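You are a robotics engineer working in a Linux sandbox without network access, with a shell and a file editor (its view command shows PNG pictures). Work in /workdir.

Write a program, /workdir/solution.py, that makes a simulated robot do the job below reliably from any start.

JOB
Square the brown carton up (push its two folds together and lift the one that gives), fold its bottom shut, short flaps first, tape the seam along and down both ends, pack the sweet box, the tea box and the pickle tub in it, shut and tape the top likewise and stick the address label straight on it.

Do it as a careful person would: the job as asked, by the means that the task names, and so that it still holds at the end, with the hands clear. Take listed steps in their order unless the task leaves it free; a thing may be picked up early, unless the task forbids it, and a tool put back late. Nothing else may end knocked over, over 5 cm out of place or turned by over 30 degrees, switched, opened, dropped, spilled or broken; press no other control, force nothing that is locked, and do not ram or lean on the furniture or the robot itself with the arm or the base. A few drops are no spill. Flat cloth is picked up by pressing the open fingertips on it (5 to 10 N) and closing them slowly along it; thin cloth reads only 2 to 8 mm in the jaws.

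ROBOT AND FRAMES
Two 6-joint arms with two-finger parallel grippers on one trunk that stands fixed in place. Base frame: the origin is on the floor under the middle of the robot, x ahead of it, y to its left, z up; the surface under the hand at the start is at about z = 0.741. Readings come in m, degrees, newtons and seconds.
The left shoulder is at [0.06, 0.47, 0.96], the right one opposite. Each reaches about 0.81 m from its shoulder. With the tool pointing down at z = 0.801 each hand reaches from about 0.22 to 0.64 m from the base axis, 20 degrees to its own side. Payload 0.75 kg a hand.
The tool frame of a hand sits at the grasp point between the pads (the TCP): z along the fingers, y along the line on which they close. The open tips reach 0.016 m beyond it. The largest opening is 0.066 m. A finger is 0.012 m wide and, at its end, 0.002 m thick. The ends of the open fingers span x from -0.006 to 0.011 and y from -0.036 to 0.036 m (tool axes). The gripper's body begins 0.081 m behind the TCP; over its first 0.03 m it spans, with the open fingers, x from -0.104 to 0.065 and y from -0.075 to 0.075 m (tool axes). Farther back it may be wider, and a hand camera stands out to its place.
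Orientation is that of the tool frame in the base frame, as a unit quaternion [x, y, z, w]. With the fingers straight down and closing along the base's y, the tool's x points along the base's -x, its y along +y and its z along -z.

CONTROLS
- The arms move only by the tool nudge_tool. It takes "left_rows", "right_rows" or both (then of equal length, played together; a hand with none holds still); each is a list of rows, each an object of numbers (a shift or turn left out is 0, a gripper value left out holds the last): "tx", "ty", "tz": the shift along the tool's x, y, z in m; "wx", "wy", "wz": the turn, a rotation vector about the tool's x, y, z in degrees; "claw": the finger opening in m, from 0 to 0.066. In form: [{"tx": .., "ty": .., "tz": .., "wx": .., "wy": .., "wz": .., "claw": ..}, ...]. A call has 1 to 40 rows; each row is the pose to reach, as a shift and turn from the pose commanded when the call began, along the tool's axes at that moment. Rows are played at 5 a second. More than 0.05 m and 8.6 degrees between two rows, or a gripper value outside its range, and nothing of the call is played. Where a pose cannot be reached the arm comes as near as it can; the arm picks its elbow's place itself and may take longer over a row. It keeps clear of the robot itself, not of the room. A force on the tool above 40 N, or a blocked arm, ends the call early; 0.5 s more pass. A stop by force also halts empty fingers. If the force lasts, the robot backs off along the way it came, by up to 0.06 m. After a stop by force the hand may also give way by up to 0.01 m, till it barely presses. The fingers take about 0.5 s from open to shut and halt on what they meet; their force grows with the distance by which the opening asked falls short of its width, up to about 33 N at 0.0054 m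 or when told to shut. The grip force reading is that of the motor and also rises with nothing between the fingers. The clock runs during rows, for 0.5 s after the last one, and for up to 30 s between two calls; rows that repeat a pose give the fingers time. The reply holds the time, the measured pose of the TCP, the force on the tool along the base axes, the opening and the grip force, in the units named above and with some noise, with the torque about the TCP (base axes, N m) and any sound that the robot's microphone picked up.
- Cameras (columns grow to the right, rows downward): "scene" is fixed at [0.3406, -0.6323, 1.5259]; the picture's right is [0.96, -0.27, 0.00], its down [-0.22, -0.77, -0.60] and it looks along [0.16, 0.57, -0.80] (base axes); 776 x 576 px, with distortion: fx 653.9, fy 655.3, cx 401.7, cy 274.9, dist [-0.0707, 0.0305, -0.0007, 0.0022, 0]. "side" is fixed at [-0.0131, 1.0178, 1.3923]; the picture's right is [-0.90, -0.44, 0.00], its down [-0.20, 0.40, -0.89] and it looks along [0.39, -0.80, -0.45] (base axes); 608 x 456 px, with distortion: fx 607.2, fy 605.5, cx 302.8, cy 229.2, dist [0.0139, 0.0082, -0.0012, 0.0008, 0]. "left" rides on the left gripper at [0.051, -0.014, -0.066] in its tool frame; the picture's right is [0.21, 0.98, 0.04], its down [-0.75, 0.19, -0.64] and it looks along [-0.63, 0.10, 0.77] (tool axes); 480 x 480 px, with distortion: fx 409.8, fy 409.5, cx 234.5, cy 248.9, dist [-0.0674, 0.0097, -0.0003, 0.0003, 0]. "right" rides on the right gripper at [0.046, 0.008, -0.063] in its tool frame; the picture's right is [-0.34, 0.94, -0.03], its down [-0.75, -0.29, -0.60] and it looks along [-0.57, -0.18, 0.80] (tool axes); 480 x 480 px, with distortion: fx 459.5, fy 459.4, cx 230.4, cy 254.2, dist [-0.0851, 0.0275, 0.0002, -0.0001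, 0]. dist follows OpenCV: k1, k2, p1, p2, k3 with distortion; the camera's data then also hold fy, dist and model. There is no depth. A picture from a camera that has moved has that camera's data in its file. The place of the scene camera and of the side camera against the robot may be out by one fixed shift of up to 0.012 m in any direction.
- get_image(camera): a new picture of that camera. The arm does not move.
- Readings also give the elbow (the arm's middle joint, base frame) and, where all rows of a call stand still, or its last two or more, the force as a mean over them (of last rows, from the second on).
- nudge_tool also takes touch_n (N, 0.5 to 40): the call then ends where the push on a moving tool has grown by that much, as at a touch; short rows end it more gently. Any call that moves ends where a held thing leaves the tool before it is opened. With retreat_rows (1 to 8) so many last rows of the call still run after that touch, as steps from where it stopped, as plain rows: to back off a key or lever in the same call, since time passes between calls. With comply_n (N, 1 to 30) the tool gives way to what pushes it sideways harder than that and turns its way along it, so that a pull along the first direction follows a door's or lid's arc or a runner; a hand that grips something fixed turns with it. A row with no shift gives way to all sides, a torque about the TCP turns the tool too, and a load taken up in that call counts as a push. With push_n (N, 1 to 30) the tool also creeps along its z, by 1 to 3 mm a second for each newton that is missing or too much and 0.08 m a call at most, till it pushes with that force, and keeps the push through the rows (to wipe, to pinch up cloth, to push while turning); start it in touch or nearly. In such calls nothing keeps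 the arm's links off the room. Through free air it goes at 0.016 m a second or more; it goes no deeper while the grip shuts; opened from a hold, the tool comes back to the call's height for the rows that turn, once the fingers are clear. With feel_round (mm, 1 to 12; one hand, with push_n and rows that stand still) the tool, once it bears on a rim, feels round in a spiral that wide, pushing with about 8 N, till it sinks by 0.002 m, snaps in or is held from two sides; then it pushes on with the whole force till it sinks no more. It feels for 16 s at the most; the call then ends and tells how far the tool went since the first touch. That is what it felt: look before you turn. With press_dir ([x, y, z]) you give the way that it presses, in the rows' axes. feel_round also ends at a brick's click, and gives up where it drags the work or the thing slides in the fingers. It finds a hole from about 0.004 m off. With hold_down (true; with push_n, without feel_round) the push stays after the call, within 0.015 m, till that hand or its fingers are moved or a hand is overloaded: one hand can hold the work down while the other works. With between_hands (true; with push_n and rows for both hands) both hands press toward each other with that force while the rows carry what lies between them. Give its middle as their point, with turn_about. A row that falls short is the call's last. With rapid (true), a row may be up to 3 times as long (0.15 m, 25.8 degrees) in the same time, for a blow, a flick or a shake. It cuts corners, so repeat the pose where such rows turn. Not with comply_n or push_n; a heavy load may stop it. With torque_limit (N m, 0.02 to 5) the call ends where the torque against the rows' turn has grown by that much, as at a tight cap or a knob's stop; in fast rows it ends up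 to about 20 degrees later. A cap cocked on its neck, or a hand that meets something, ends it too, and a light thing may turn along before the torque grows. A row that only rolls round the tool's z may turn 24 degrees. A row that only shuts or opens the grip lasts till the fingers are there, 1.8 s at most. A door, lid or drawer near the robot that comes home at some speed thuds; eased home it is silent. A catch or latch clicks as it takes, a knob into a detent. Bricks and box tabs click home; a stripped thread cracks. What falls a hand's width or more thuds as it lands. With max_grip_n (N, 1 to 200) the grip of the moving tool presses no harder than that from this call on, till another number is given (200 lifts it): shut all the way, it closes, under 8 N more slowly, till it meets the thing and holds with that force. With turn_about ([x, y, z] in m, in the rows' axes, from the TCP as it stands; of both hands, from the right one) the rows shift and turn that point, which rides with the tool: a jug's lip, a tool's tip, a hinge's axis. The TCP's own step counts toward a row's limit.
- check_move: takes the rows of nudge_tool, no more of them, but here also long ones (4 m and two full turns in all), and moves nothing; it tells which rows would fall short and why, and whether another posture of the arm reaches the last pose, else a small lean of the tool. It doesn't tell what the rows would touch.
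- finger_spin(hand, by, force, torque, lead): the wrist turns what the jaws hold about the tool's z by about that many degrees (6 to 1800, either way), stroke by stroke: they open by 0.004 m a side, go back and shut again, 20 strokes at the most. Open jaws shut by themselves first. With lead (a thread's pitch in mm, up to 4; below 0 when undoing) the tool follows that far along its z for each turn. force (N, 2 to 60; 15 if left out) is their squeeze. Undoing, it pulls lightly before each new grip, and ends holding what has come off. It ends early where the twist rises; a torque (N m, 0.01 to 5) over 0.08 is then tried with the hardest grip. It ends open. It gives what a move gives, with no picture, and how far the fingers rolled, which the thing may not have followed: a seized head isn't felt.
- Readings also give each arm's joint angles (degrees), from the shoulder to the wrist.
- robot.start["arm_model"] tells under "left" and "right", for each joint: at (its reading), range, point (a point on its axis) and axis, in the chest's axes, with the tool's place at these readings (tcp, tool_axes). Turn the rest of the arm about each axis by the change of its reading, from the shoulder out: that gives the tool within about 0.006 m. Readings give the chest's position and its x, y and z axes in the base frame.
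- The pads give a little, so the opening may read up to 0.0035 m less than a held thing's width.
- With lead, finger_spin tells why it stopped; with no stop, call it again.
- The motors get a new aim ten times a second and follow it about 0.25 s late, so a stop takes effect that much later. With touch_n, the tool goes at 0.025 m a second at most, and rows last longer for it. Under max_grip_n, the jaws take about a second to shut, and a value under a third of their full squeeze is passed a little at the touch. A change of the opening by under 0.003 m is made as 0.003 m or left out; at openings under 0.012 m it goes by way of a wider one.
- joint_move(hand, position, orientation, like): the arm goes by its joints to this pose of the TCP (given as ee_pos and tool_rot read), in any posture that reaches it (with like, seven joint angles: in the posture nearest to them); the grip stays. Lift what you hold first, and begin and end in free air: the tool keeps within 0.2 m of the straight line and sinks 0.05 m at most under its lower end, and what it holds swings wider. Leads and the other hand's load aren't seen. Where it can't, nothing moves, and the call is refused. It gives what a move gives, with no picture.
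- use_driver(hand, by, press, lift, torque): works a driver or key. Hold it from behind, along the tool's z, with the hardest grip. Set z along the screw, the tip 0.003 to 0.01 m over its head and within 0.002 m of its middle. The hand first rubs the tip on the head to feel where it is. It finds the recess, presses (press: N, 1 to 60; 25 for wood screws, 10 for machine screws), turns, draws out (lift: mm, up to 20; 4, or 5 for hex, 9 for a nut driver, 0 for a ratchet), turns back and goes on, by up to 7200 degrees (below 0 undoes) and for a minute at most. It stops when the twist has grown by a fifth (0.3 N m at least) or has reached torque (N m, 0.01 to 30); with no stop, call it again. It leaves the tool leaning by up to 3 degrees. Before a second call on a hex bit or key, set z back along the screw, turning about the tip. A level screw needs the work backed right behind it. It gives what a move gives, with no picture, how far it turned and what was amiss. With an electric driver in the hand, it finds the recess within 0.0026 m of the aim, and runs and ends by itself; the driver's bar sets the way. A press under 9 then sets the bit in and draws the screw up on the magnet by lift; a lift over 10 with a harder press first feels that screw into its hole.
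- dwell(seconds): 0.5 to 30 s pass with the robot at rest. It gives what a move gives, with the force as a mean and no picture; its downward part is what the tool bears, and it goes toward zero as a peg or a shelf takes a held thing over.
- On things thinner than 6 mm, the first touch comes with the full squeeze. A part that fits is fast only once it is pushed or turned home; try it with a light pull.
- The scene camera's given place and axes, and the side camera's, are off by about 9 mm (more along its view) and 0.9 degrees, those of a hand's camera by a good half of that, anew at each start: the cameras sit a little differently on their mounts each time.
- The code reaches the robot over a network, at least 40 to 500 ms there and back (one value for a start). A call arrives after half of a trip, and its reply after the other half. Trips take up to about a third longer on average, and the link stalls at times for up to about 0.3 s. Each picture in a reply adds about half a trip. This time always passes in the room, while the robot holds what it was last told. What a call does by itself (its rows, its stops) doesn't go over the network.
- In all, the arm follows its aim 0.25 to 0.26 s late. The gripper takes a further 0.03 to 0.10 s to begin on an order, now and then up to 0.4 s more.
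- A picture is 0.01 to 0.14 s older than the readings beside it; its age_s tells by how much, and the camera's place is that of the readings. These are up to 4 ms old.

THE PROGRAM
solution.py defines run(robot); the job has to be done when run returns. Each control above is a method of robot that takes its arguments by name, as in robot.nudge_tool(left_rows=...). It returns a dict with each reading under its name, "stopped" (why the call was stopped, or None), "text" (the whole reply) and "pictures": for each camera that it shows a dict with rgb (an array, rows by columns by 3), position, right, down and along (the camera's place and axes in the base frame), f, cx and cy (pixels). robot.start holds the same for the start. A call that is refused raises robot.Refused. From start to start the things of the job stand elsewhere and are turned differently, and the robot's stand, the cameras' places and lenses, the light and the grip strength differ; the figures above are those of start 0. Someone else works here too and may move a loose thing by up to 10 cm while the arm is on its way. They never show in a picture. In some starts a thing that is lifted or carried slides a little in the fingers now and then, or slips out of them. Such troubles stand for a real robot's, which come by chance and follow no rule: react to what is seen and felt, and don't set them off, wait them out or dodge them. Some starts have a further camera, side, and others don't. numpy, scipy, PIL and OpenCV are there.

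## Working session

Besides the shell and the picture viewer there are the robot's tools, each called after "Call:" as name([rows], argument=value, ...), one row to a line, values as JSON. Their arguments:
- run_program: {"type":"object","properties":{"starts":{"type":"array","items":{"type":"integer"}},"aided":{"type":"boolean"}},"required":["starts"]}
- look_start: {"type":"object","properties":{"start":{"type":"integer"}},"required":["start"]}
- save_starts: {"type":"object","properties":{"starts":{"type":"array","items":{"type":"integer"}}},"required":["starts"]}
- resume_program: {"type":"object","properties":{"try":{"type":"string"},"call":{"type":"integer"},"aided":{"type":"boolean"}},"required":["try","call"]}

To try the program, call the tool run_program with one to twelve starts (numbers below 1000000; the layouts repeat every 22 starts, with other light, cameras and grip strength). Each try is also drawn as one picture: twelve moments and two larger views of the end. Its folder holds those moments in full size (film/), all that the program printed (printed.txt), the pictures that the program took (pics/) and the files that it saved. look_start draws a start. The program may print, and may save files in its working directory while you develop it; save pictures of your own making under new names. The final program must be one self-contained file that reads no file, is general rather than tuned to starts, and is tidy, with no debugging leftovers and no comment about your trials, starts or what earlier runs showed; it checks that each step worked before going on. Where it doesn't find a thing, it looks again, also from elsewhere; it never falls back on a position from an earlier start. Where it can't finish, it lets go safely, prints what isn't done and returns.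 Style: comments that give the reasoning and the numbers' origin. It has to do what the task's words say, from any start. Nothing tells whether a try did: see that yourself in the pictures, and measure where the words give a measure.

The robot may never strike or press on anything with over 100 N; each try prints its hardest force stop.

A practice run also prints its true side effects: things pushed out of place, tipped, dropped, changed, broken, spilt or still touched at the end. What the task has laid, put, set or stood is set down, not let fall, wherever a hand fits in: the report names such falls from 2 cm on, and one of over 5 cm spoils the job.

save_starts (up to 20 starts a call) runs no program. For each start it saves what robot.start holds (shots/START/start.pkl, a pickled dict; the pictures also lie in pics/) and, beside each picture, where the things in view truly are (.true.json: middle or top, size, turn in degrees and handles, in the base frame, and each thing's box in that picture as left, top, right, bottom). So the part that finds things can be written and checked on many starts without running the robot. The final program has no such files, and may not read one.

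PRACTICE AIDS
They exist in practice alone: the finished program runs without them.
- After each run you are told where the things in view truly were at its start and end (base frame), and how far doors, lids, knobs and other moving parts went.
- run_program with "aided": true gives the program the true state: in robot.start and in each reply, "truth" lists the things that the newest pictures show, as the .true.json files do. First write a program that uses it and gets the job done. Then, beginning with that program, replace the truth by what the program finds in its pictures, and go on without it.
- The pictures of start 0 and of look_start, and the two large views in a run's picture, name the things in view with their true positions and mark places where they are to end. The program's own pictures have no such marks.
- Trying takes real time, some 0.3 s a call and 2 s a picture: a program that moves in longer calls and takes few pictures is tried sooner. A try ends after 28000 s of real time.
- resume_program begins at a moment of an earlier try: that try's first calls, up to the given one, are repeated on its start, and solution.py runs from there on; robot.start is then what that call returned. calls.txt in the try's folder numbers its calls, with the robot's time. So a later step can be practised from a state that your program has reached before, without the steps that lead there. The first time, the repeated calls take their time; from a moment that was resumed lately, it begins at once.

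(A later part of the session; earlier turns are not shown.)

```bash
cd /workdir && cat src/a_*.py src/b_*.py
```

```text
import itertools
import re
from contextlib import suppress
from functools import lru_cache

import cv2
import numpy as np
from scipy.optimize import least_squares
from scipy.spatial.transform import Rotation

# ======================================================================== geometry

EX, EY, UP = np.eye(3)


class Failed(Exception):
    """A step cannot be done, or its check shows that it did not work."""


class NoRoom(Failed):
    """An arm finds no way to make a move. Nothing has moved."""


class OutOfReach(Failed):
    """An arm cannot follow the way that it is given."""


class Stopped(Failed):
    """The robot has ended a move early."""


class Missed(Failed):
    """A hand has missed a thing, or lost it."""


def unit(v):
    v = np.asarray(v, float)
    return v / np.linalg.norm(v)


def norm(v):
    return float(np.linalg.norm(v))


def sind(deg):
    return np.sin(np.radians(deg))


def cosd(deg):
    return np.cos(np.radians(deg))


def wrap(deg, period=360.):
    return (deg + period / 2) % period - period / 2


def heading(deg):
    return np.array([cosd(deg), sind(deg), 0.])


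def azimuth(v):
    return float(np.degrees(np.arctan2(v[1], v[0])))


def level(v):
    return np.array([v[0], v[1], 0.])


def from_vec(w):
    return cv2.Rodrigues(np.array(w, float))[0]


def to_vec(R):
    return Rotation.from_matrix(R).as_rotvec()


def rot(axis, deg):
    return from_vec(unit(axis) * np.radians(deg))


def axes_zx(z, x):
    """Axes with the given z, and x as near to the given one as it can be."""
    z = unit(z)
    x = unit(x - z * (z @ x))
    return np.column_stack([x, np.cross(z, x), z])


def pointing(toward, dip, roll=0.):
    """Tool axes: fingers along the level direction `toward`, `dip` degrees below level.

    At roll 0 the hand's camera is on top (or ahead, for a dip of 90); at 180 underneath.
    """
    d = unit(level(toward))
    return axes_zx(d * cosd(dip) - UP * sind(dip), d * sind(dip) + UP * cosd(dip)) @ rot(UP, roll)


class Pose:
    """A place and axes. `a @ b` chains poses, `a @ points` maps points."""

    def __init__(self, p=(0., 0., 0.), R=np.eye(3)):
        self.p, self.R = np.array(p, float), np.array(R, float)

    def __matmul__(self, other):
        if isinstance(other, Pose):
            return Pose(self.p + self.R @ other.p, self.R @ other.R)
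        return np.asarray(other, float) @ self.R.T + self.p

    def inv(self):
        return Pose(-self.p @ self.R, self.R.T)

    def shifted(self, v):
        return Pose(self.p + v, self.R)

    def back(self, distance):
        """Drawn back along its own z."""
        return self.shifted(-distance * self.R[:, 2])

    def turned(self, axis, deg, about):
        R = rot(axis, deg)
        return Pose(about + R @ (self.p - about), R @ self.R)

    def toward(self, other, share):
        return Pose(self.p + share * (other.p - self.p), self.R @ from_vec(share * to_vec(self.R.T @ other.R)))

    def angle_to(self, other):
        return float(np.degrees(np.arccos(np.clip((np.sum(self.R * other.R) - 1) / 2, -1, 1))))


def placed(p, yaw):
    return Pose(p, rot(UP, yaw))


def between(poses, step, turn):
    """The poses, filled in so that no two neighbours differ by more than step (m) and turn (degrees)."""
    out = [poses[0]]
    for a, b in zip(poses, poses[1:]):
        n = int(np.ceil(max(norm(b.p - a.p) / step, a.angle_to(b) / turn, 1.) - 1e-6))
        out += [a.toward(b, k / n) for k in range(1, n)] + [b]
    return out


class Box:
    """A block, given by its extents along the axes of a pose."""

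    def __init__(self, pose, x, y, z):
        low, high = np.sort([x, y, z], axis=1).T
        self.pose, self.half = Pose(pose @ ((low + high) / 2), pose.R), (high - low) / 2

    def moved(self, pose):
        return Box(pose @ self.pose, *zip(-self.half, self.half))

    def skin(self, step=.016):
        """Points that cover the faces."""
        ticks = [np.linspace(-h, h, int(np.ceil(2 * h / step)) + 1) for h in self.half]
        grid = np.stack(np.meshgrid(*ticks), -1).reshape(-1, 3)
        return self.pose @ grid[(np.abs(grid) > self.half - 1e-9).any(1)]


def skin_of(boxes):
    return np.concatenate([b.skin(.025) for b in boxes]) if boxes else None


class Solids:
    """Several boxes, stacked for quick distances."""

    def __init__(self, boxes):
        self.R = np.concatenate([b.pose.R.T for b in boxes]).astype(np.float32)
        self.offset = np.concatenate([b.pose.p @ b.pose.R for b in boxes]).astype(np.float32)[:, None]
        self.half = np.concatenate([b.half for b in boxes]).astype(np.float32)[:, None]

    def distance(self, points):
        """Signed distance of each point from the nearest box."""
        d = (np.abs(self.R @ points.T.astype(np.float32) - self.offset) - self.half).reshape(-1, 3, len(points))
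        return (np.sqrt((np.maximum(d, 0) ** 2).sum(1)) + np.minimum(d.max(1), 0)).min(0)

    def hide(self, eye, points, grown=0.):
        """Whether a box, grown by so much, lies between the eye and each point."""
        start, half = self.R @ eye[:, None] - self.offset, self.half + grown
        way = self.R @ (points - eye).T + 1e-12
        a, b = ((s * half - start) / way for s in (-1, 1))
        enter, leave = np.minimum(a, b).reshape(-1, 3, len(points)).max(1), np.maximum(a, b).reshape(-1, 3, len(points)).min(1)
        return ((enter < leave) & (enter > 0) & (enter < 1)).any(0)


# ======================================================================== the robot's build

# Link lengths and joint ranges are those of robot.start["arm_model"]. The three wrist axes meet in
# one point, so the joint angles for a pose follow in closed form.
SIDE = {'left': 1., 'right': -1.}
UPPER_ARM, FOREARM, HAND = np.hypot(.3, .06), .3, .2
CRANK = np.arctan2(.06, .3)
JOINT_LOW = np.radians([-175, -104, 2, -175, -105, -175])
JOINT_HIGH = np.radians([175, 70, 178, 175, 126, 175])
OPEN = .066
TIP = np.array([.0045, 0., .0155])          # middle of the fingers' ends, in tool axes

# The gripper's body in tool axes, measured in pictures: rail, camera, its bracket, the housing on
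# the other side (two steps), its bracket, motor, wrist.
BODY = [Box(Pose(), *extents) for extents in (
    ((-.022, .017), (-.076, .076), (-.100, -.076)),
    ((.040, .066), (-.028, .028), (-.096, -.064)),
    ((.015, .050), (-.020, .020), (-.108, -.085)),
    ((-.104, -.060), (-.024, .024), (-.111, -.092)),
    ((-.118, -.060), (-.024, .024), (-.138, -.111)),
    ((-.062, -.020), (-.015, .015), (-.138, -.110)),
    ((-.040, .020), (-.036, .036), (-.138, -.100)),
    ((-.030, .030), (-.040, .040), (-.225, -.138)))]
# A finger as three steps: x range, thickness, z range.
FINGER = (((-.008, .014), .010, (-.003, .016)), ((-.015, .018), .018, (-.021, -.003)), ((-.023, .021), .026, (-.076, -.021)))
TRUNK = [Box(Pose(), (-.4, .18), (-.6, .6), (.77, .835))] + [
    Box(Pose((.06, y, 0.)), (-.06, .08), (-.07, .07), (.83, .98)) for y in (-.47, .47)]


def shoulder(hand):
    return np.array([.06, .47 * SIDE[hand], .96])


def turn_y(a):
    c, s = np.cos(a), np.sin(a)
    return np.array([[c, 0, s], [0, 1, 0], [-s, 0, c]])


def turn_z(a):
    c, s = np.cos(a), np.sin(a)
    return np.array([[c, -s, 0], [s, c, 0], [0, 0, 1]])


def chain(hand, q):
    """The tool's pose, and a point on each joint's axis with that axis."""
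    s, base = -SIDE[hand], shoulder(hand)
    waist = turn_z(s * q[0])
    elbow = base + waist @ turn_y(q[1]) @ [.06, 0, .3]
    fore = waist @ turn_y(q[1] + q[2])
    wrist = elbow + FOREARM * fore[:, 2]
    rolled = fore @ turn_z(s * q[3])
    R = rolled @ turn_y(q[4]) @ turn_z(s * q[5])
    return (Pose(wrist + HAND * R[:, 2], R), np.array([base, base, elbow, wrist, wrist, wrist]),
            np.array([s * UP, waist[:, 1], waist[:, 1], s * fore[:, 2], rolled[:, 1], s * R[:, 2]]))


def inverse(hand, pose, flip):
    """Joint angles for a pose, elbow up, with the wrist bent one way or (flip) the other."""
    s, w = -SIDE[hand], pose.p - HAND * pose.R[:, 2] - shoulder(hand)
    d = norm(w)
    if not .1 < d < UPPER_ARM + FOREARM - 1e-3:
        return None
    waist, slant = np.arctan2(w[1], w[0]), np.arctan2(np.hypot(w[0], w[1]), w[2])
    q1 = slant - np.arccos((UPPER_ARM ** 2 + d * d - FOREARM ** 2) / (2 * UPPER_ARM * d)) - CRANK
    q2 = slant + np.arccos((FOREARM ** 2 + d * d - UPPER_ARM ** 2) / (2 * FOREARM * d)) - q1
    M = (turn_z(waist) @ turn_y(q1 + q2)).T @ pose.R
    k = -1. if flip else 1.
    return np.array([s * waist, q1, q2, s * np.arctan2(k * M[1, 2], k * M[0, 2]),
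                     k * np.arccos(np.clip(M[2, 2], -1, 1)), s * np.arctan2(k * M[2, 1], -k * M[2, 0])])


def with_tip(point, R, tip=TIP):
    """The tool's pose that puts a point of the fingers at `point`."""
    return Pose(point - R @ tip, R)


@lru_cache(maxsize=None)
def finger_points(opening):
    """Points on both fingers, which widen from the tip; each row is z, x range, inner and outer face."""
    shape = np.array([[.0155, -.001, .010, 0, .002], [-.040, -.023, .021, .002, .026], [-.076, -.023, .021, .004, .026]])
    points = []
    for z in (.0155, .008, 0, -.01, -.02, -.03, -.04, -.055, -.07):
        x0, x1, y0, y1 = (np.interp(-z, -shape[:, 0], shape[:, k]) for k in range(1, 5))
        points += [(x, s * (opening / 2 + y), z) for x in (x0, (x0 + x1) / 2, x1) for y in (y0, y1) for s in (-1, 1)]
    return np.array(points)


BODY_POINTS = np.concatenate([box.skin(.022) for box in BODY])
LINK_RADIUS = .036


def link_points(joints):
    """Points along the forearm and the outer half of the upper arm."""
    t = np.linspace(0, 1, 11)[:, None]
    return np.concatenate([joints[2] + t * (joints[3] - joints[2]), joints[2] + t[1:6] * (joints[1] - joints[2])])


def arm_boxes(hand, q, opening):
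    tool, joints, axes = chain(hand, q)
    boxes = [b.moved(tool) for b in BODY]
    boxes += [Box(tool, x, (s * opening / 2, s * (opening / 2 + thick)), z) for s in (-1, 1) for x, thick, z in FINGER]
    for a, b in ((joints[1], joints[2]), (joints[2], joints[3])):
        boxes.append(Box(Pose(a, axes_zx(b - a, axes[1])), (-.04, .04), (-.035, .035), (0, norm(b - a) + .02)))
    return boxes


def gravity_torques(hand, q):
    """What the joints bear (N m), with the links as three point masses."""
    tool, joints, axes = chain(hand, q)
    torques = np.zeros(6)
    for mass, centre, n in ((.8, joints[1] + .7 * (joints[2] - joints[1]), 2),
                            (.7, joints[2] + .6 * (joints[3] - joints[2]), 3), (.8, tool @ [-.012, 0, -.115], 6)):
        torques[:n] += (np.cross(centre - joints[:n], -9.81 * mass * UP) * axes[:n]).sum(1)
    return torques


def push_torques(hand, q, force, at):
    """The joints' torques for a force at a point of the tool."""
    tool, joints, axes = chain(hand, q)
    return (np.cross(tool @ at - joints, force) * axes).sum(1)


# ======================================================================== moving

SAG = np.radians([0, .16, .13, 1., .15, 0])       # how far the soft joints yield, per N m
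GIVE = np.radians([.67, .3, .23, .8, .26, 1.])    # the same under a push, which the motors do not offset
ROW_KEYS = ('tx', 'ty', 'tz', 'wx', 'wy', 'wz')


class Arm:
    """One arm's state. Poses are true ones: the readings, corrected by `errors`."""

    def __init__(self, hand):
        self.hand = hand
        # Joint offsets (6, rad), shift and tilt of the arm's foot (3 + 3), and of its camera (3 + 3).
        self.errors = np.zeros(18)
        self.drag = np.zeros(6)         # -1..1: which way each joint's friction last held it back
        self.trim = np.zeros(3)         # added to the aim where the hand came to rest beside it
        self.idle = True                # it may be moved out of the other arm's way
        self.carry(False)

    def carry(self, holding, load=(), weight=(0., TIP)):
        """Note what the hand holds: its boxes, and its weight (N) with the point where that acts, in tool axes."""
        self.holding, self.load, self.weight = holding, load, weight
        self.grasp = self.width if holding else 0.

    def foot(self):
        base = shoulder(self.hand)
        return Pose(base + self.errors[6:9], from_vec(self.errors[9:12])) @ Pose(-base)

    def pose_at(self, q):
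        return self.foot() @ chain(self.hand, q + self.errors[:6])[0]

    def solve(self, pose, flip):
        q = inverse(self.hand, self.foot().inv() @ pose, flip)
        return None if q is None else q - self.errors[:6]

    def read(self, reply):
        self.q = np.radians(np.delete(reply[self.hand + '_joint angles'], 2))
        self.reading = Pose(reply[self.hand + '_ee_pos'], chain(self.hand, self.q)[0].R)
        self.force = np.array(reply.get(self.hand + '_mean force', reply[self.hand + '_ft_force']))
        self.width = reply[self.hand + '_width']

    @property
    def pose(self):
        # The position is read more finely than the joint angles are.
        return self.pose_at(self.q).shifted(self.reading.p - chain(self.hand, self.q)[0].p)

    def order_for(self, q, ease=1.):
        """The pose to order so that the joints, which sag and stick, come to rest at q."""
        self.drag = ease * np.clip(self.drag + np.degrees(q - self.aim_q) / .4, -1, 1)
        self.aim_q = q
        torque = gravity_torques(self.hand, q)
        friction = np.radians([.2, .12 + .064 * abs(torque[1]), .36, .16, .14, .24])
        lift = GIVE * push_torques(self.hand, q, self.weight[0] * UP, self.weight[1])
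        return chain(self.hand, q - SAG * torque + lift + self.drag * friction)[0]

    @property
    def flipped(self):
        return self.aim_q[4] + self.errors[4] < 0

    def pressing(self, pose, force, at=TIP):
        """The aim under which the soft arm stays at `pose` while its point `at` exerts `force`."""
        q = self.solve(pose, self.flipped)
        if q is None:
            raise OutOfReach(f'the {self.hand} arm does not reach')
        return self.pose_at(q + GIVE * push_torques(self.hand, q, force, at))

    def take_stock(self):
        """After a stop the robot orders the pose that it measures, and sags from there."""
        self.aim, self.aim_q, self.drag, self.trim = self.pose, self.q, np.zeros(6), np.zeros(3)
        self.order = self.order_for(self.q)

    def follow(self, poses, flip):
        """Joint angles along the poses in one posture, or None where it does not reach them smoothly."""
        path = []
        for pose in poses:
            q = self.solve(pose, flip)
            # A straight wrist or elbow is avoided: there a small step needs a large turn of the joints.
            if q is None or (q < JOINT_LOW + .05).any() or (q > JOINT_HIGH - .05).any() or abs(q[4]) < .12 or q[2] < .5:
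                return None
            if path and np.abs(q - path[-1]).max() > .9:
                return None
            path.append(q)

    def clearance(self, q, opening, solids, finger_solids=None, load=None):
        """The least gap between the arm and the solids. The fingers may be given solids of their own."""
        tool, joints, _ = chain(self.hand, q + self.errors[:6])
        tool = self.foot() @ tool
        links = link_points(joints)
        gaps = solids.distance(np.concatenate([links, tool @ BODY_POINTS]))
        gaps[:len(links)] -= LINK_RADIUS
        near = finger_points(round(opening, 3))
        if load is not None:
            near = np.concatenate([near, load])
        return float(min(gaps.min(), (finger_solids or solids).distance(tool @ near).min()))

    def boxes(self, q=None, opening=None):
        q = self.q if q is None else q
        own = arm_boxes(self.hand, q + self.errors[:6], self.width if opening is None else opening)
        return [b.moved(self.foot()) for b in own] + [b.moved(self.pose_at(q)) for b in self.load]


class Body:
    """Both arms: straight moves by rows, and moves by the joints round what is in the way."""

    def __init__(self, robot):
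        self.robot = robot
        self.left, self.right = self.arms = Arm('left'), Arm('right')
        self.things = {}                # name: boxes of all that the arms have to keep clear of
        self.scene_errors = np.zeros(6)     # shift and tilt of the scene camera
        self.chance = np.random.default_rng(0)
        self.heard = ''                 # the sounds since this was last emptied
        self.note(robot.start)
        for arm in self.arms:
            arm.take_stock()

    def note(self, reply):
        """Take in a reply. Gives why the call fell short, if it did."""
        self.reply = reply
        self.heard += str(reply.get('heard') or '')
        stop = str(reply.get('stopped') or '')
        # Less than this is within what the soft joints give anyway.
        if any(float(m) > .008 or float(deg) > 5 for m, deg in re.findall(r'short by ([\d.]+) m and ([\d.]+) degrees', reply.get('text', ''))):
            stop = stop or 'out of reach'
        for arm in self.arms:
            arm.read(reply)
            if stop:
                arm.take_stock()
        for arm in self.arms:
            if arm.width < arm.grasp - .012 or arm.holding and f'({arm.hand} hand): the held thing left' in stop:
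                name = arm.holding.name
                arm.carry(False)
                raise Missed(f'the {name} slipped out of the hand')
        return stop

    def other(self, arm):
        return self.right if arm is self.left else self.left

    def solids(self, arm=None, without=(), extra=()):
        """What stands in the room; for an arm, the other arm as well."""
        boxes = TRUNK + [b for name, bs in self.things.items() if name not in without for b in bs] + list(extra)
        return Solids(boxes + (self.other(arm).boxes() if arm else []))

    def play(self, rows, claws, ease=1., **options):
        """Play one pose a row for each arm in `rows`."""
        first, count = 0, len(next(iter(rows.values())))
        while first < count:
            angles = {arm: [arm.solve(pose.shifted(arm.trim), arm.flipped)
                            for pose in poses[first:first + 40]] for arm, poses in rows.items()}
            if any(q is None or (q < JOINT_LOW).any() or (q > JOINT_HIGH).any() for path in angles.values() for q in path):
                raise OutOfReach('an arm does not reach')
            call = {}
            for arm, path in angles.items():
                start = arm.order.inv()
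                steps = [start @ arm.order_for(q, ease) for q in path]
                arm.order, arm.aim = arm.order @ steps[-1], rows[arm][first + len(path) - 1]
                call[arm.hand + '_rows'] = [
                    dict(zip(ROW_KEYS, [*s.p.tolist(), *np.degrees(to_vec(s.R)).tolist()])) for s in steps]
                if claws.get(arm) is not None:
                    for row, claw in zip(call[arm.hand + '_rows'], np.broadcast_to(claws[arm], count)[first:]):
                        row['claw'] = float(claw)
            stop = self.note(self.robot.nudge_tool(**call, **options))
            # Card that slides off both fingers is reported as lost even if the hand only pushed it.
            if slid := re.search(r'in row (\d+) .* the held thing left', stop):
                first += int(slid[1])
                self.move_both({arm: [poses[first - 1]] for arm, poses in rows.items()}, rest=0)
            elif stop:
                raise Stopped(f'a move was stopped: {stop}')
            else:
                first += 40

    def move(self, arm, poses, step=.025, turn=7., rest=1, claw=None, **options):
        """Go straight through the poses. `rest` rows at the end let the lagging arm arrive."""
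        poses = between([arm.aim] + (poses if isinstance(poses, list) else [poses]), step, turn)[1:]
        self.play({arm: poses + poses[-1:] * rest}, {arm: claw}, **options)

    def move_both(self, ways, step=.025, turn=7., rest=1, **options):
        """As move, for both arms in step; `ways` gives each as many poses."""
        rows = {arm: [arm.aim] for arm in ways}
        for goals in zip(*ways.values()):
            pairs = [(rows[arm][-1], goal) for arm, goal in zip(ways, goals)]
            n = max(len(between(pair, step, turn)) - 1 for pair in pairs)
            for arm, (a, b) in zip(ways, pairs):
                rows[arm] += [a.toward(b, k / n) for k in range(1, n + 1)]
        self.play({arm: r[1:] + r[-1:] * rest for arm, r in rows.items()}, {}, **options)

    def grip(self, arm, opening, **options):
        self.move(arm, arm.aim, rest=3, claw=opening, **options)
        return arm.width

    def settle(self, *arms):
        """Take out most of what the hands, in free air, still lie off their aims."""
        for arm in arms:
            arm.trim = np.clip(arm.trim + .75 * (arm.aim.p - arm.pose.p), -.012, .012)
        self.move_both({arm: [arm.aim] for arm in arms})

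    def creep(self, arm, goal, stages=3):
        """Go straight to the goal in stages, and before each take out what the hand lies beside its line."""
        start, way = arm.aim, unit(goal.p - arm.aim.p)
        for k in range(1, stages + 1):
            off = arm.aim.p - arm.pose.p
            arm.trim = np.clip(arm.trim + .75 * (off - way * (off @ way)), -.012, .012)
            self.move(arm, start.toward(goal, k / stages), step=.008)

    def wait(self, seconds):
        self.note(self.robot.dwell(seconds=seconds))

    def route(self, arm, goal, margin):
        """Joint angles to pass on the way to `goal`: none, or the shortest free one of many random detours."""
        solids, load, start = self.solids(arm), skin_of(arm.load), arm.q
        lever = np.array([.6, .6, .45, .2, .25, .14]) + (.1 if arm.load else 0)    # metres swept per radian

        def gap(q):
            return arm.clearance(q, arm.width, solids, load=load)

        ends = [(q, gap(q) - .002) for q in (start, goal)]

        def free(a, b):
            n = int(norm((b - a) * lever) / .02) + 2
            for k in sorted(range(1, n + 1), key=lambda k: -(k & -k)):      # coarse steps first
                q = a + (b - a) * k / n
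                # The ends may lie nearer to things than the margin; it grows with the way from them.
                if gap(q) < min(margin, *(g + growth * norm((q - end) * lever) for end, g in ends)):
                    return False
            return True

        def detour(q):
            return np.clip(q + self.chance.normal([0, -.3, -.1, 0, 0, 0], [.3, .25, .3, .4, .4, .4]) * self.chance.uniform(.2, 1.5),
                           JOINT_LOW + .1, JOINT_HIGH - .1)

        def way_out(q):
            """The roomiest of some places to which the hand can go straight from q."""
            paths = [arm.follow([arm.pose_at(q).back(.03).shifted(shift)], q[4] + arm.errors[4] < 0) for shift in self.chance.normal(.04 * UP, .04, (60, 3))]
            return max([q] + [path[0] for path in paths if path is not None and free(q, path[0])], key=gap)

        def cost(way):
            """What is carried may slip anywhere, so it is best kept low over the table."""
            path = [start, *way, goal]
            fall = Solids(self.things['table']).distance(np.array([arm.pose_at(q).p for q in path])).max() if arm.holding else 0
            return np.linalg.norm(np.diff(path, axis=0) * lever, axis=1).sum() + 3 * fall

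        for count, growth in ((0, .12), (40, .12), (100, .12), (300, .06), (600, .03)):
            first, last = ([way_out(start)], [way_out(goal)]) if count > 40 else ([], [])
            ways = [[]] + [[detour(start + (goal - start) * self.chance.random())] for _ in range(count)]
            ways += [[detour(start), detour(goal)] for _ in range(count)]
            ways = [first + w + last for w in ways if all(q[2] > .5 and abs(q[4]) > .1 and chain(arm.hand, q)[1][3, 0] > .1 for q in w)]
            for way in sorted(ways, key=cost):
                if all(free(a, b) for a, b in zip([start, *way], [*way, goal])):
                    return way
        raise NoRoom(f'no free way for the {arm.hand} arm')

    def go(self, arm, goal, margin=.03):
        """Move by the joints, through free air, to the joint angles `goal`."""
        arm.trim = np.zeros(3)
        for q in self.route(arm, goal, margin) + [goal]:
            self.swing(arm, q)

    def swing(self, arm, q, depth=0):
        start = arm.aim_q = arm.q
        order = arm.order_for(q)
        try:
            reply = self.robot.joint_move(hand=arm.hand, position=order.p.tolist(), like=np.insert(np.degrees(q), 2, 0).tolist(),
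                                          orientation=Rotation.from_matrix(order.R).as_quat().tolist())
        except self.robot.Refused as refusal:
            # joint_move refuses ways that bulge or sink much; their halves do so less.
            if depth == 3:
                raise Failed(f'the {arm.hand} arm cannot go on: {refusal}')
            self.swing(arm, (start + q) / 2, depth + 1)
            self.swing(arm, q, depth + 1)
            return
        arm.aim, arm.order = arm.pose_at(q), order
        if self.note(reply):
            raise Stopped(f'the {arm.hand} arm was stopped on its way')

    def park(self, arm):
        """Fold the arm up over its own side of the trunk, out of the other's way."""
        self.go(arm, np.radians([5, -35, 105, 0, 85, 0]))
        arm.idle = True

    def choose(self, move, ignored=(), alone=False, enough=.02):
        """The best option of a move that the arm can follow, as (joint angles, poses, ...).

        Costs count in metres of clearance, and more clearance than `enough` earns nothing.
        """
        arm, best, best_score = getattr(self, move.hand), None, -np.inf
        solids = [self.solids(None if alone else arm, (*ignored, *move.ignores, *more)) for more in ((), move.touches)]
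        load = skin_of(move.load)
        for option in sorted(move.options, key=lambda o: o[0]):
            if enough - option[0] <= best_score:
                break
            poses = between(option[1], .04, 12.)
            for flip in (False, True):
                path = arm.follow(poses, flip)
                if path is None:
                    continue
                cost = option[0] + .0005 * np.abs(path[0] - arm.q).max() + .02 * max(0., .45 - np.abs(path[:, 4]).min())
                gap = enough
                for q in path[::-1]:
                    gap = min(gap, arm.clearance(q, move.opening, *solids, load))
                    if gap < move.least or gap - cost <= best_score:
                        break
                else:
                    best, best_score = (path, *option[1:]), gap - cost
        if best is None:
            raise NoRoom(f'the {arm.hand} arm finds no room for its move')
        return best

    def can(self, move, ignored=()):
        with suppress(NoRoom):
            return self.choose(move, ignored, alone=True, enough=max(move.least, .006))

    def begin(self, move, margin=.025, alone=False):
        """Bring the hand, opened as the move needs it, to where the move begins. Gives (poses, ...)."""
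        arm = getattr(self, move.hand)
        other = self.other(arm)
        try:
            path, *chosen = self.choose(move, alone=alone or other.idle)
        except NoRoom:
            # The shapes that stand for the arm and the things are some millimetres too large.
            move.least -= .007
            path, *chosen = self.choose(move, alone=alone or other.idle)
        if other.idle:
            passing = [*np.linspace(arm.q, path[0], 12), *path]
            if min(arm.clearance(q, OPEN, Solids(other.boxes()), load=skin_of(arm.load)) for q in passing) < .05:
                self.park(other)
        if not arm.holding and abs(arm.width - move.opening) > .003:
            self.grip(arm, move.opening)
        self.go(arm, path[0], margin)
        arm.idle = False
        return chosen


class Move:
    """The ways in which a hand can do something, as options of (cost, poses, ...).

    The whole arm may come near the things that it `ignores`; the fingers and their load may
    also come near those that it `touches`. To all else the gap is to be `least` or more.
    """

    def __init__(self, hand, opening, options, ignores=(), touches=(), load=(), least=.003):
        self.hand, self.opening, self.options = hand, opening, options
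        self.ignores, self.touches, self.load, self.least = ignores, touches, load, least
```

```bash
cd /workdir && cat src/c_*.py src/d_*.py
```

```text
# ======================================================================== the things

# The carton is a stock size: inside length and width, board, flap length, gap beside a flap.
LENGTH, WIDTH, BOARD, FLAP, SLOT = .21, .15, .004, .075, .0035
FRONT, RIGHT, BACK, LEFT = range(4)
BOTTOM, TOP = -1, 1
SPAN = (LENGTH, WIDTH, LENGTH, WIDTH)
CREASE = (.0505, .0465, .0505, .0465)       # from mid-height; the short flaps fold under the long ones
END = LENGTH / 2 + BOARD                    # outside of an end wall, from the middle
LID = CREASE[FRONT] + BOARD / 2             # outside of the shut top or bottom


class Carton:
    """The carton's shape. Its pose is in the middle of the front wall's inside, the wall that
    lies on the table at first: x to the right, y to the carton's top, z into the carton."""

    def __init__(self, pose, corner=2.):
        self.pose, self.corner = pose, corner           # corner: 2 degrees when flat, 90 when square
        self.flaps = {(k, end): 0. for k in range(4) for end in (BOTTOM, TOP)}

    def edge(self, k):
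        """The middle of the crease at which wall k begins."""
        side = WIDTH * np.array([cosd(self.corner), 0, sind(self.corner)])
        return self.pose @ (EX * LENGTH * (.5 if k % 4 in (1, 2) else -.5) + side * (k % 4 > 1))

    @property
    def middle(self):
        return (self.edge(0) + self.edge(2)) / 2

    def wall(self, k):
        """x along the wall, y to the top, z inward."""
        a, b, y = self.edge(k), self.edge(k + 1), self.pose.R[:, 1]
        x = unit(b - a)
        z = np.cross(x, y)
        return Pose((a + b) / 2 - z * BOARD / 2, np.column_stack([x, y, z]))

    def flap(self, k, end, angle=None):
        """x along the crease, y from there along the flap, z to its inner side."""
        angle = self.flaps[k, end] if angle is None else angle
        return self.wall(k) @ Pose((0, end * CREASE[k], 0), np.diag([end, end, 1.]) @ rot(EX, angle))

    def wall_box(self, k):
        return Box(self.wall(k), (-SPAN[k] / 2, SPAN[k] / 2), (-CREASE[k], CREASE[k]), (-BOARD / 2, BOARD / 2))

    def flap_box(self, k, end, angle=None):
        return Box(self.flap(k, end, angle), (SLOT - SPAN[k] / 2, SPAN[k] / 2 - SLOT), (0, FLAP), (-BOARD / 2, BOARD / 2))

    def boxes(self, without=()):
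        return ([self.wall_box(k) for k in range(4) if k not in without]
                + [self.flap_box(*key) for key in self.flaps if key not in without])

    def at(self, pose, corner=None):
        moved = Carton(pose, corner or self.corner)
        moved.flaps = dict(self.flaps)
        return moved

    @property
    def stands(self):
        return abs(self.pose.R[2, 1]) > .5

    @property
    def upper(self):
        return TOP if self.pose.R[2, 1] > 0 else BOTTOM

    def covers(self, point):
        """Whether the point, seen from above, lies within the standing carton."""
        return (np.abs(self.lid.inv() @ [*point[:2], 0])[:2] < [LENGTH / 2, WIDTH / 2]).all()

    @property
    def upper_flaps(self):
        """In the order of folding: near and far short, far and near long."""
        return [(min(range(4), key=lambda k: self.wall(k).R[:, 2] @ self.lid.R @ side), self.upper) for side in (-EX, EX, EY, -EY)]

    @property
    def lid(self):
        """In the middle between the upper creases, x along the seam and away from the left arm."""
        return placed(self.middle + UP * CREASE[FRONT], wrap(azimuth(self.pose.R[:, 0]) + 60, 180) - 60)


def standing(spot, corner=90., upper=BOTTOM):
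    """The carton on its open top flaps or on its shut bottom, with its middle over the spot and its seam along the spot's x."""
    along = spot.R[:, 0]
    carton = Carton(Pose(R=np.column_stack([along, upper * UP, np.cross(along, upper * UP)])), corner)
    carton.pose = carton.pose.shifted(spot.p + UP * (LID if upper == TOP else CREASE[FRONT] + FLAP) - carton.middle)
    if upper == TOP:
        carton.flaps.update({(k, BOTTOM): 90. for k in range(4)})
    return carton


def block(x, y, z):
    return np.array(list(itertools.product(x, y, z)))


def disc(centre, radius):
    return np.array([centre + radius * heading(a) for a in range(0, 360, 12)])


def drum(pose, radius, z):
    """A cylinder as four boxes."""
    return [Box(pose @ placed((0, 0, 0), a), (-.96 * radius, .96 * radius), (-.38 * radius, .38 * radius), z) for a in (0, 45, 90, 135)]


class Thing:
    """A loose thing, known by its colour. Its pose lies on the table under its middle."""

    period = 360.               # the turn after which it looks the same
    size_doubt = .003           # how far its size may be from the usual one
    roughness = .0028           # and its outline from the simple shape
    faint = 0                   # so many of its corners may not show in its colour
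    home = None                 # once it is taken: where it lay, and the hand's way to lay it there and leave

    def __init__(self, name, colour, size):
        self.name, self.colour, self.size, self.pose = name, colour, np.array(size), None
        corners = self.corners(self.size)
        self.area, self.middle = size[0] * size[1], (corners.min(0) + corners.max(0)) / 2

    def top(self):
        """Points on top of the part by which it is taken."""
        return block(np.linspace(-.33, .33, 7), np.linspace(-.33, .33, 7), (1,)) * self.size

    def boxes(self, pose=None):
        x, y, z = self.size
        return [Box(pose or self.pose, (-x / 2, x / 2), (-y / 2, y / 2), (0, z))]


class Packet(Thing):
    period = 180.

    def corners(self, size):
        return block((-.5, .5), (-.5, .5), (0, 1)) * size


class Tub(Thing):
    period, faint = 30., 30

    def corners(self, size):
        return np.concatenate([disc(UP * size[2] * h, size[0] * r) for h, r in ((0, .45), (.75, .5), (1, .5))])

    def boxes(self, pose=None):
        return drum(pose or self.pose, self.size[0] / 2, (0, self.size[2]))


class Label(Thing):
    """The label on its feeder; x points from its free end to the feeder's back."""

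    period, size_doubt = 180., .0003

    def corners(self, size):
        return block((-.5, .5), (-.5, .5), (1,)) * size

    def boxes(self, pose=None):
        return [Box(pose or self.pose, (-.035, .087), (-.061, .061), (0, self.size[2])),
                Box(pose or self.pose, (-.057, 0), (-.038, .038), self.size[2] + np.array([-.002, 0]))]


class Gun(Thing):
    """The tape gun, lying on its side; x runs from the handle to the nose. Its red parts are the hub and the handle."""

    roughness, hub = .0036, np.array([.037, .0095, .056])

    def corners(self, size):
        return np.concatenate([disc(self.hub, .037), block((-.153, -.03), (-.026, -.008), (.016, .043))])

    def top(self):
        return block(np.linspace(-.11, -.035, 12), (-.021, -.017, -.013), (.043,))

    def boxes(self, pose=None):
        pose = pose or self.pose
        return [Box(pose, (-.153, -.02), (-.027, -.007), (.012, .046)), Box(pose, (.09, .153), (-.062, .02), (0, .058)),
                *drum(pose @ Pose((.037, .0095, 0)), .055, (0, .055))]


class Handle(Thing):
    """The tape gun's handle by itself. It looks the same whichever side the gun lies on."""

    period, roughness, size_doubt = 180., .005, .005

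    def corners(self, size):
        return block((-.5, .5), (-.5, .5), (.37, 1)) * size


def leaflet_sheet(x):
    """An A3 sheet that leans back, given by the middle and the heading of its lower edge, and the table's height."""
    return [Box(Pose((x[0], x[1], x[3]), rot(UP, x[2]) @ rot(EY, -62)), (0, .297), (-.21, .21), (0, .001))]


# ======================================================================== seeing

def told_pose(picture):
    return Pose(picture['position'], axes_zx(picture['along'], np.array(picture['right'])))


class View:
    """A picture, with the camera that took it. The camera's true pose follows the calibration as that improves."""

    def __init__(self, picture, body, arm=None):
        self.rgb, self.body, self.arm = picture['rgb'], body, arm
        self.told, self.q = told_pose(picture), arm and arm.q
        self.focal = np.array([picture['f'], picture.get('fy', picture['f'])])
        self.centre, self.dist = np.array([picture['cx'], picture['cy']]), picture.get('dist', np.zeros(5))
        self.size = np.array(self.rgb.shape[1::-1])
        # Logarithms: brightness, red against green, green against blue. Shade changes only the first.
        r, g, b = cv2.split(np.log(cv2.GaussianBlur(self.rgb.astype(np.float32), (0, 0), .6) + 6))
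        self.tones = np.dstack([(r + g + b) / 3, r - g, g - b])
        # Of its own arm, a hand's camera sees the fingers and what they carry.
        self.robot = Solids(TRUNK + [b for a in body.arms for b in a.boxes()[len(BODY) * (a is arm):]])
        self.place()

    def place(self):
        errors = self.arm.errors[12:] if self.arm else self.body.scene_errors
        self.pose = self.told @ Pose(errors[:3], from_vec(errors[3:]))
        if self.arm:
            self.pose = self.arm.pose_at(self.q) @ chain(self.arm.hand, self.q)[0].inv() @ self.pose

    def pixels(self, points):
        """Where the points appear. Those far outside the picture are put just outside it."""
        local = (points - self.pose.p) @ self.pose.R
        x, y = (np.clip(local[..., k] / np.maximum(local[..., 2], 1e-4), -1, 1) for k in (0, 1))
        k1, k2, p1, p2, _ = self.dist
        r = x * x + y * y
        scale = 1 + r * (k1 + r * k2) + 2 * (p1 * y + p2 * x)
        return np.stack([x * scale + p2 * r, y * scale + p1 * r], -1) * self.focal + self.centre

    def ground(self, pixels, height):
        """The points at that height which appear at the pixels."""
        flat = cv2.undistortPoints(((pixels - self.centre) / self.focal).reshape(-1, 1, 2), np.eye(3), np.array(self.dist))
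        rays = np.column_stack([flat[:, 0], np.ones(len(flat))]) @ self.pose.R.T
        return self.pose.p + rays * ((height - self.pose.p[2]) / np.minimum(rays[:, 2:], -.05))

    def tones_at(self, pixels):
        flat = pixels.reshape(len(pixels), -1, 2).astype(np.float32)
        tones = cv2.remap(self.tones, flat, None, cv2.INTER_LINEAR, borderMode=cv2.BORDER_CONSTANT, borderValue=(np.nan,) * 3)
        return tones.reshape(*pixels.shape[:-1], 3)

    def sees(self, points, boxes=(), margin=.003):
        """Whether each point lies in the picture, hidden neither by the robot nor by the boxes."""
        at = self.pixels(points)
        seen = ((at > 4) & (at < self.size - 5)).all(1) & ~self.robot.hide(self.pose.p, points, margin)
        return seen & ~Solids(boxes).hide(self.pose.p, points, -.0003) if len(boxes) else seen


def warm(tones):
    """Card, tape and wood, as against the robot, the floor and paper."""
    return (tones[..., 1] + tones[..., 2] > .18) & (tones[..., 1] > -.15) & (tones[..., 2] > .02)


def pale(tones):
    return (np.abs(tones[..., 1:]).max(-1) < .22) & (tones[..., 0] > 4.4)


@lru_cache(maxsize=None)
def rim(half_x, half_y):
    """A rectangle's edges in pieces of about 2 cm, each as its start, its end and a point 1 mm inside."""
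    corners = np.array([(1, 1, 0), (-1, 1, 0), (-1, -1, 0), (1, -1, 0)]) * [half_x, half_y, 0]
    pieces = []
    for a, b in zip(corners, np.roll(corners, -1, 0)):
        n = max(1, round(norm(b - a) / .022))
        pieces += [a + np.outer(k + np.array([.1, .9, .5]), b - a) / n + np.outer([0, 0, .001], np.cross(UP, unit(b - a)))
                   for k in range(n)]
    return np.array(pieces)


class Edges:
    """The pieces of edge that a view should show of some plates, and how much each shift of a
    piece across itself, by up to `reach` pixels, looks like the end of an even face."""

    def __init__(self, view, plates, reach, looks=warm, only=None):
        self.view, self.reach = view, reach
        local, index = [np.zeros((0, 3, 3))], []
        for k in range(len(plates)) if only is None else only:
            facing = unit(view.pose.p - plates[k].pose.p) @ plates[k].pose.R[:, 2]
            if abs(facing) > .12:
                local.append(rim(*plates[k].half[:2].round(4)) + UP * np.sign(facing) * plates[k].half[2])
                index += [k] * len(local[-1])
        self.local, self.index = np.concatenate(local), np.array(index, int)
        if index:
            start, end, inside = self.points(plates).transpose(1, 0, 2)
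            # Where the face runs on into the next plate, as over an unbent crease, there is no edge to see.
            seen = view.sees(inside, plates) & (np.abs(Solids(plates).distance(2.5 * (start + end) - 4 * inside)) > .0005)
            self.local, self.index = self.local[seen], self.index[seen]
        start, end, inside = view.pixels(self.points(plates)).transpose(1, 0, 2)
        self.middle, normal = (start + end) / 2, (end - start)[:, ::-1] * [1, -1]
        normal *= np.sign(((self.middle - inside) * normal).sum(1, keepdims=True))
        self.normal = normal / (np.linalg.norm(normal, axis=1, keepdims=True) + 1e-9)
        self.evidence = np.zeros((0, 2 * reach + 1), np.float32)
        if len(start):
            along = start[:, None] + np.linspace(0, 1, 7)[:, None] * (end - start)[:, None]
            profile = view.tones_at(along[:, :, None] + np.arange(-reach - 7, reach + 2)[:, None] * self.normal[:, None, None]).mean(1)
            at = {k: profile[:, 7 + k:8 + k + 2 * reach] for k in range(-7, 2)}
            step, uneven = (np.linalg.norm(d * [1, 3, 2], axis=2)
                            for d in (at[1] - at[-1], (at[-2] + at[-3]) / 2 - (at[-5] + at[-6] + at[-7]) / 3))
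            # Asking for an even inside passes over the wood's grain and the far side of the board's cut edge.
            self.evidence = np.nan_to_num(np.log1p(step / .03) * np.exp(-(uneven / (.06 + .2 * step)) ** 2)
                                          * looks(at[-3])).astype(np.float32)

    def points(self, plates):
        R, p = np.array([b.pose.R for b in plates]), np.array([b.pose.p for b in plates])
        return self.local @ R[self.index].transpose(0, 2, 1) + p[self.index, None]

    def shifts(self, plates):
        return ((self.view.pixels(self.points(plates)[:, :2]).mean(1) - self.middle) * self.normal).sum(1)

    def match(self):
        """Each piece's best shift, to a fraction of a pixel, and a weight for it."""
        k = np.clip(self.evidence.argmax(1), 1, 2 * self.reach - 1)
        a, b, c = (self.evidence[np.arange(len(k)), k + d] for d in (-1, 0, 1))
        self.found = k - self.reach + np.clip(.5 * (a - c) / np.minimum(a - 2 * b + c, -1e-6), -.5, .5)
        self.weight = np.clip(b - GRAIN, 0, 1) * (b >= a) * (b >= c)
        return self

    def misses(self, plates):
        return (self.shifts(plates) - self.found) * self.weight

    def hits(self, plates):
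        return (self.weight > .25) & (np.abs(self.shifts(plates) - self.found) < 1.3)

    def share(self, plates):
        return self.hits(plates).sum() / (len(self.found) + 8)


GRAIN = .6          # the evidence that a picture's grain gives by itself


def search(views, shape, x, spans, count, looks=warm, only=None):
    """The best of a grid of `count` values for each of shape's numbers, within `spans` of x, and its score."""
    x, spans = np.array(x, float), np.array(spans, float)
    steps = np.diag(spans)[spans > 0]
    grid = np.array(list(itertools.product(np.linspace(-1, 1, count), repeat=len(steps))), np.float32)
    scores = -1e-3 * (grid ** 2).sum(1)
    for view in views:
        edges = Edges(view, shape(x), 1, looks, only)
        if len(edges.index):
            slopes = np.array([edges.shifts(shape(x + .1 * step)) * 10 for step in steps], np.float32)
            edges = Edges(view, shape(x), int(min(np.abs(slopes).sum(0).max(), 110)) + 1, looks, only)
            slack = int(np.median(np.linalg.norm(slopes, axis=0)) / (count - 1) + 1.5)
            evidence = np.maximum(cv2.dilate(edges.evidence, np.ones((1, 2 * slack + 1))), GRAIN) - GRAIN
            shifts = np.clip((grid @ slopes + edges.reach + .5).astype(int), 0, 2 * edges.reach)
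            scores += np.minimum(evidence, 1.5)[np.arange(len(evidence)), shifts].sum(1)
    return x + grid[scores.argmax()] @ steps, float(scores.max())


def scan(views, shape, seeds, spans, looks=warm):
    """The best place among those within `spans` of any seed."""
    def best(places, spans, keep):
        return sorted((search(views, shape, x, spans, 9, looks) for x in places), key=lambda found: -found[1])[:keep]

    return best([x for x, _ in best(seeds, spans, 8)], .35 * np.array(spans), 1)[0][0]


def around(x, spans, counts):
    """A grid of seeds about x, so spaced that their spans overlap a little."""
    return x + 1.8 * np.array(spans) * list(itertools.product(*(np.arange(n) - (n - 1) / 2 for n in counts)))


def polish(views, shape, x, spans, looks=warm, only=None, reaches=(7, 4, 2)):
    """Fit shape's numbers to the nearest edges. Gives them, the share of the pieces that were found, and the pieces."""
    x, spans = np.array(x, float), np.array(spans, float)
    steps = np.diag(spans)[spans > 0]
    for reach in reaches:
        plates = shape(x)
        edges = [Edges(view, plates, reach, looks, only).match() for view in views]

        def misses(change):
            moved = shape(x + change @ steps)
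            return np.concatenate([e.misses(moved) for e in edges] + [change * 2])

        x = x + least_squares(misses, np.zeros(len(steps)), loss='cauchy', f_scale=reach / 3, max_nfev=8).x @ steps
    plates = shape(x)
    found = np.concatenate([e.hits(plates) for e in edges])
    return x, float(found.sum() / (len(found) + 8)), edges


BEARINGS = np.array([heading(a)[:2] for a in range(0, 360, 12)])


def fit_outline(sightings, corners, faint, x, doubt, blinds):
    """Fit x so that corners(x) fill the convex outline of the pixels in each (view, pixels).

    The thing may be larger where its first `faint` corners lie, and where the picture's border, the robot or
    one of the boxes `blinds` may cut the outline. Gives x, and for each outline its usual miss (m) and its uncut share.
    """
    x, doubt, measures = np.array(x, float), np.array(doubt), []
    first = corners(x)
    for view, pixels in sightings:
        reach = pixels @ BEARINGS.T
        beyond = view.ground(pixels[reach.argmax(0)] + 3 * BEARINGS, first[:, 2].mean())
        measures.append((view, reach.max(0) + .5, view.sees(beyond, blinds), norm(first.mean(0) - view.pose.p) / view.focal[0]))

    def misses(change):
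        points, parts = corners(x + change * doubt), []
        for view, reach, whole, _ in measures:
            over = view.pixels(points) @ BEARINGS.T - reach
            parts.append(np.minimum(over.max(0), 0) + whole * (.9 * np.maximum(over[faint:].max(0), 0) + .1 * np.maximum(over.max(0), 0)))
        return np.concatenate(parts + [3 * change])

    change = np.zeros(len(x))
    for scale in (10, 1.5):
        change = least_squares(misses, change, bounds=(-3, 3), loss='cauchy' if scale < 2 else 'soft_l1', f_scale=scale, max_nfev=25).x
    whole = np.array([m[2] for m in measures])
    metres = np.abs(misses(change)[:-len(x)]).reshape(whole.shape) * [m[3:] for m in measures]
    return x + change * doubt, (np.minimum(metres, .006).sum(1) + .004) / ((metres > 0).sum(1) + 1), whole.mean(1)


CARD_TONE = np.array([0, .19, .27])         # the carton's colour against white paper


class Sight:
    """Takes pictures, and picks out colours in them."""

    def __init__(self, body):
        self.body = body
        self.casts = {}         # each camera's colour cast
        self.wood = 0.          # the yellowest that the table gets
        self.mounts = {arm: arm.reading.inv() @ told_pose(body.reply['pictures'][arm.hand]) for arm in body.arms}

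    def picture(self, arm=None):
        name = arm.hand if arm else 'scene'
        if arm:
            # A picture is older than its readings, so the arm has to have stood still for a moment.
            self.body.wait(.5)
        return View(self.body.robot.get_image(camera=name)['pictures'][name], self.body, arm)

    def overview(self):
        """A list with a picture by the scene camera, if that could be calibrated."""
        return [self.picture()] if None in self.casts else []

    def look(self, arm, target, distance, swerve=0., dip=60., roll=None):
        """A picture of `target` by the hand's camera, as nearly as the arm can from the given side.

        swerve: how far the view's heading departs from that of the arm; roll: 180 has the camera under the hand.
        """
        body, side, options = self.body, SIDE[arm.hand], []
        rolls = [(abs(d) * 5e-5, roll + d) for d in (0, -20, 20)] if roll is not None else [(0, r) for r in range(45, 360, 45)]
        for turn, lower, (cost, r) in itertools.product((0, -15, 15, -30, 30), (0, 8, 16, 24, 32, -8), rolls):
            along = heading(azimuth(target - shoulder(arm.hand)) + side * (swerve + turn))
            along = along * cosd(dip - lower) - UP * sind(dip - lower)
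            # The fingers fill the picture's lower corners, so the target is put above its middle.
            R = axes_zx(along, np.cross(along, UP)) @ rot(UP, side * r) @ rot(EX, -6)
            options.append((cost + abs(turn) * 1e-4 + abs(lower) * 1.5e-4, [Pose(target - along * distance, R) @ self.mounts[arm].inv()]))
        body.begin(Move(arm.hand, OPEN, options, load=arm.load, least=.015))
        arm.idle = True
        return self.picture(arm)

    def tones(self, view, points):
        """The tones of the points without the camera's cast; not a number where the view does not show them."""
        return np.where(view.sees(points)[:, None], view.tones_at(view.pixels(points)) - self.casts.get(view.arm, 0), np.nan)

    def learn_casts(self, views, card):
        """From points that lie on the carton."""
        for arm in {view.arm for view in views} - set(self.casts):
            seen = np.concatenate([self.tones(view, card) for view in views if view.arm is arm])
            self.casts[arm] = (np.nanmedian([*seen, CARD_TONE], axis=0) - CARD_TONE) * [0, 1, 1]

    def coloured(self, view, colour, bar):
        """A mask of the pixels that have this colour. Glare pales things and they tint what is near, so there are two bars, 0 and 1."""
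        light, red, yellow = cv2.split(cv2.GaussianBlur(view.tones, (0, 0), .7) - np.float32(self.casts.get(view.arm, 0)))
        lit = light > 3.2
        if colour == 'green':
            return lit & (.15 * yellow - red > (.12, .28)[bar]) & (yellow > .06)
        if colour == 'pink':
            return lit & (red - yellow > (.3, .12)[bar]) & (red > .1) & (red < .78)
        if colour == 'red':
            return lit & (red - .25 * yellow > (.55, .42)[bar])
        # The exposure follows the scene, so brightness is judged against that of wood and card.
        table = warm(view.tones)
        light = light - (np.percentile(light[table], 70) if table.mean() > .02 else 4.9)
        if colour == 'white':
            return (np.maximum(np.abs(red) / .13, np.abs(yellow) / .16) < (1, 1.4)[bar]) & (light > (-.1, .15)[bar])
        # Yellow; where the lamp glares on it, it is nearly white.
        return lit & (red > -.03) & (red < .17 + .2 * yellow) & (np.maximum(yellow - self.wood, 0) / .14 + np.maximum(light, 0) / .33 > (1, 1.8)[bar])

    def share(self, view, colour, points):
        """Of those points that the view shows, the share that has this colour."""
        x, y = view.pixels(points[view.sees(points)]).astype(int).T
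        return ((self.coloured(view, colour, 0) | self.coloured(view, colour, 1))[y, x].sum() + 1) / (len(x) + 1)

    def patches(self, view, colour, bar, height):
        """For each patch of that colour: its outline in pixels, and the middle and area that it has if it lies at that height."""
        mask = cv2.morphologyEx(self.coloured(view, colour, bar).astype(np.uint8), cv2.MORPH_CLOSE, np.ones((3, 3)))
        mask = cv2.morphologyEx(mask, cv2.MORPH_OPEN, np.ones((3, 3)))
        for contour in filter(lambda c: cv2.contourArea(c) > 60, cv2.findContours(mask, cv2.RETR_EXTERNAL, cv2.CHAIN_APPROX_NONE)[0]):
            # The dark fingers can take on any colour.
            contour = contour[~view.robot.hide(view.pose.p, view.ground(contour[:, 0].astype(float), height), -.001)]
            if len(contour) > 20:
                pixels = cv2.convexHull(contour)[:, 0].astype(float)
                shape = cv2.moments(view.ground(pixels, height)[:, :2].astype(np.float32) * 1e3)
                if shape['m00'] > 0:
                    yield pixels, np.array([shape['m10'], shape['m01']]) / shape['m00'] / 1e3, shape['m00'] / 1e6
```

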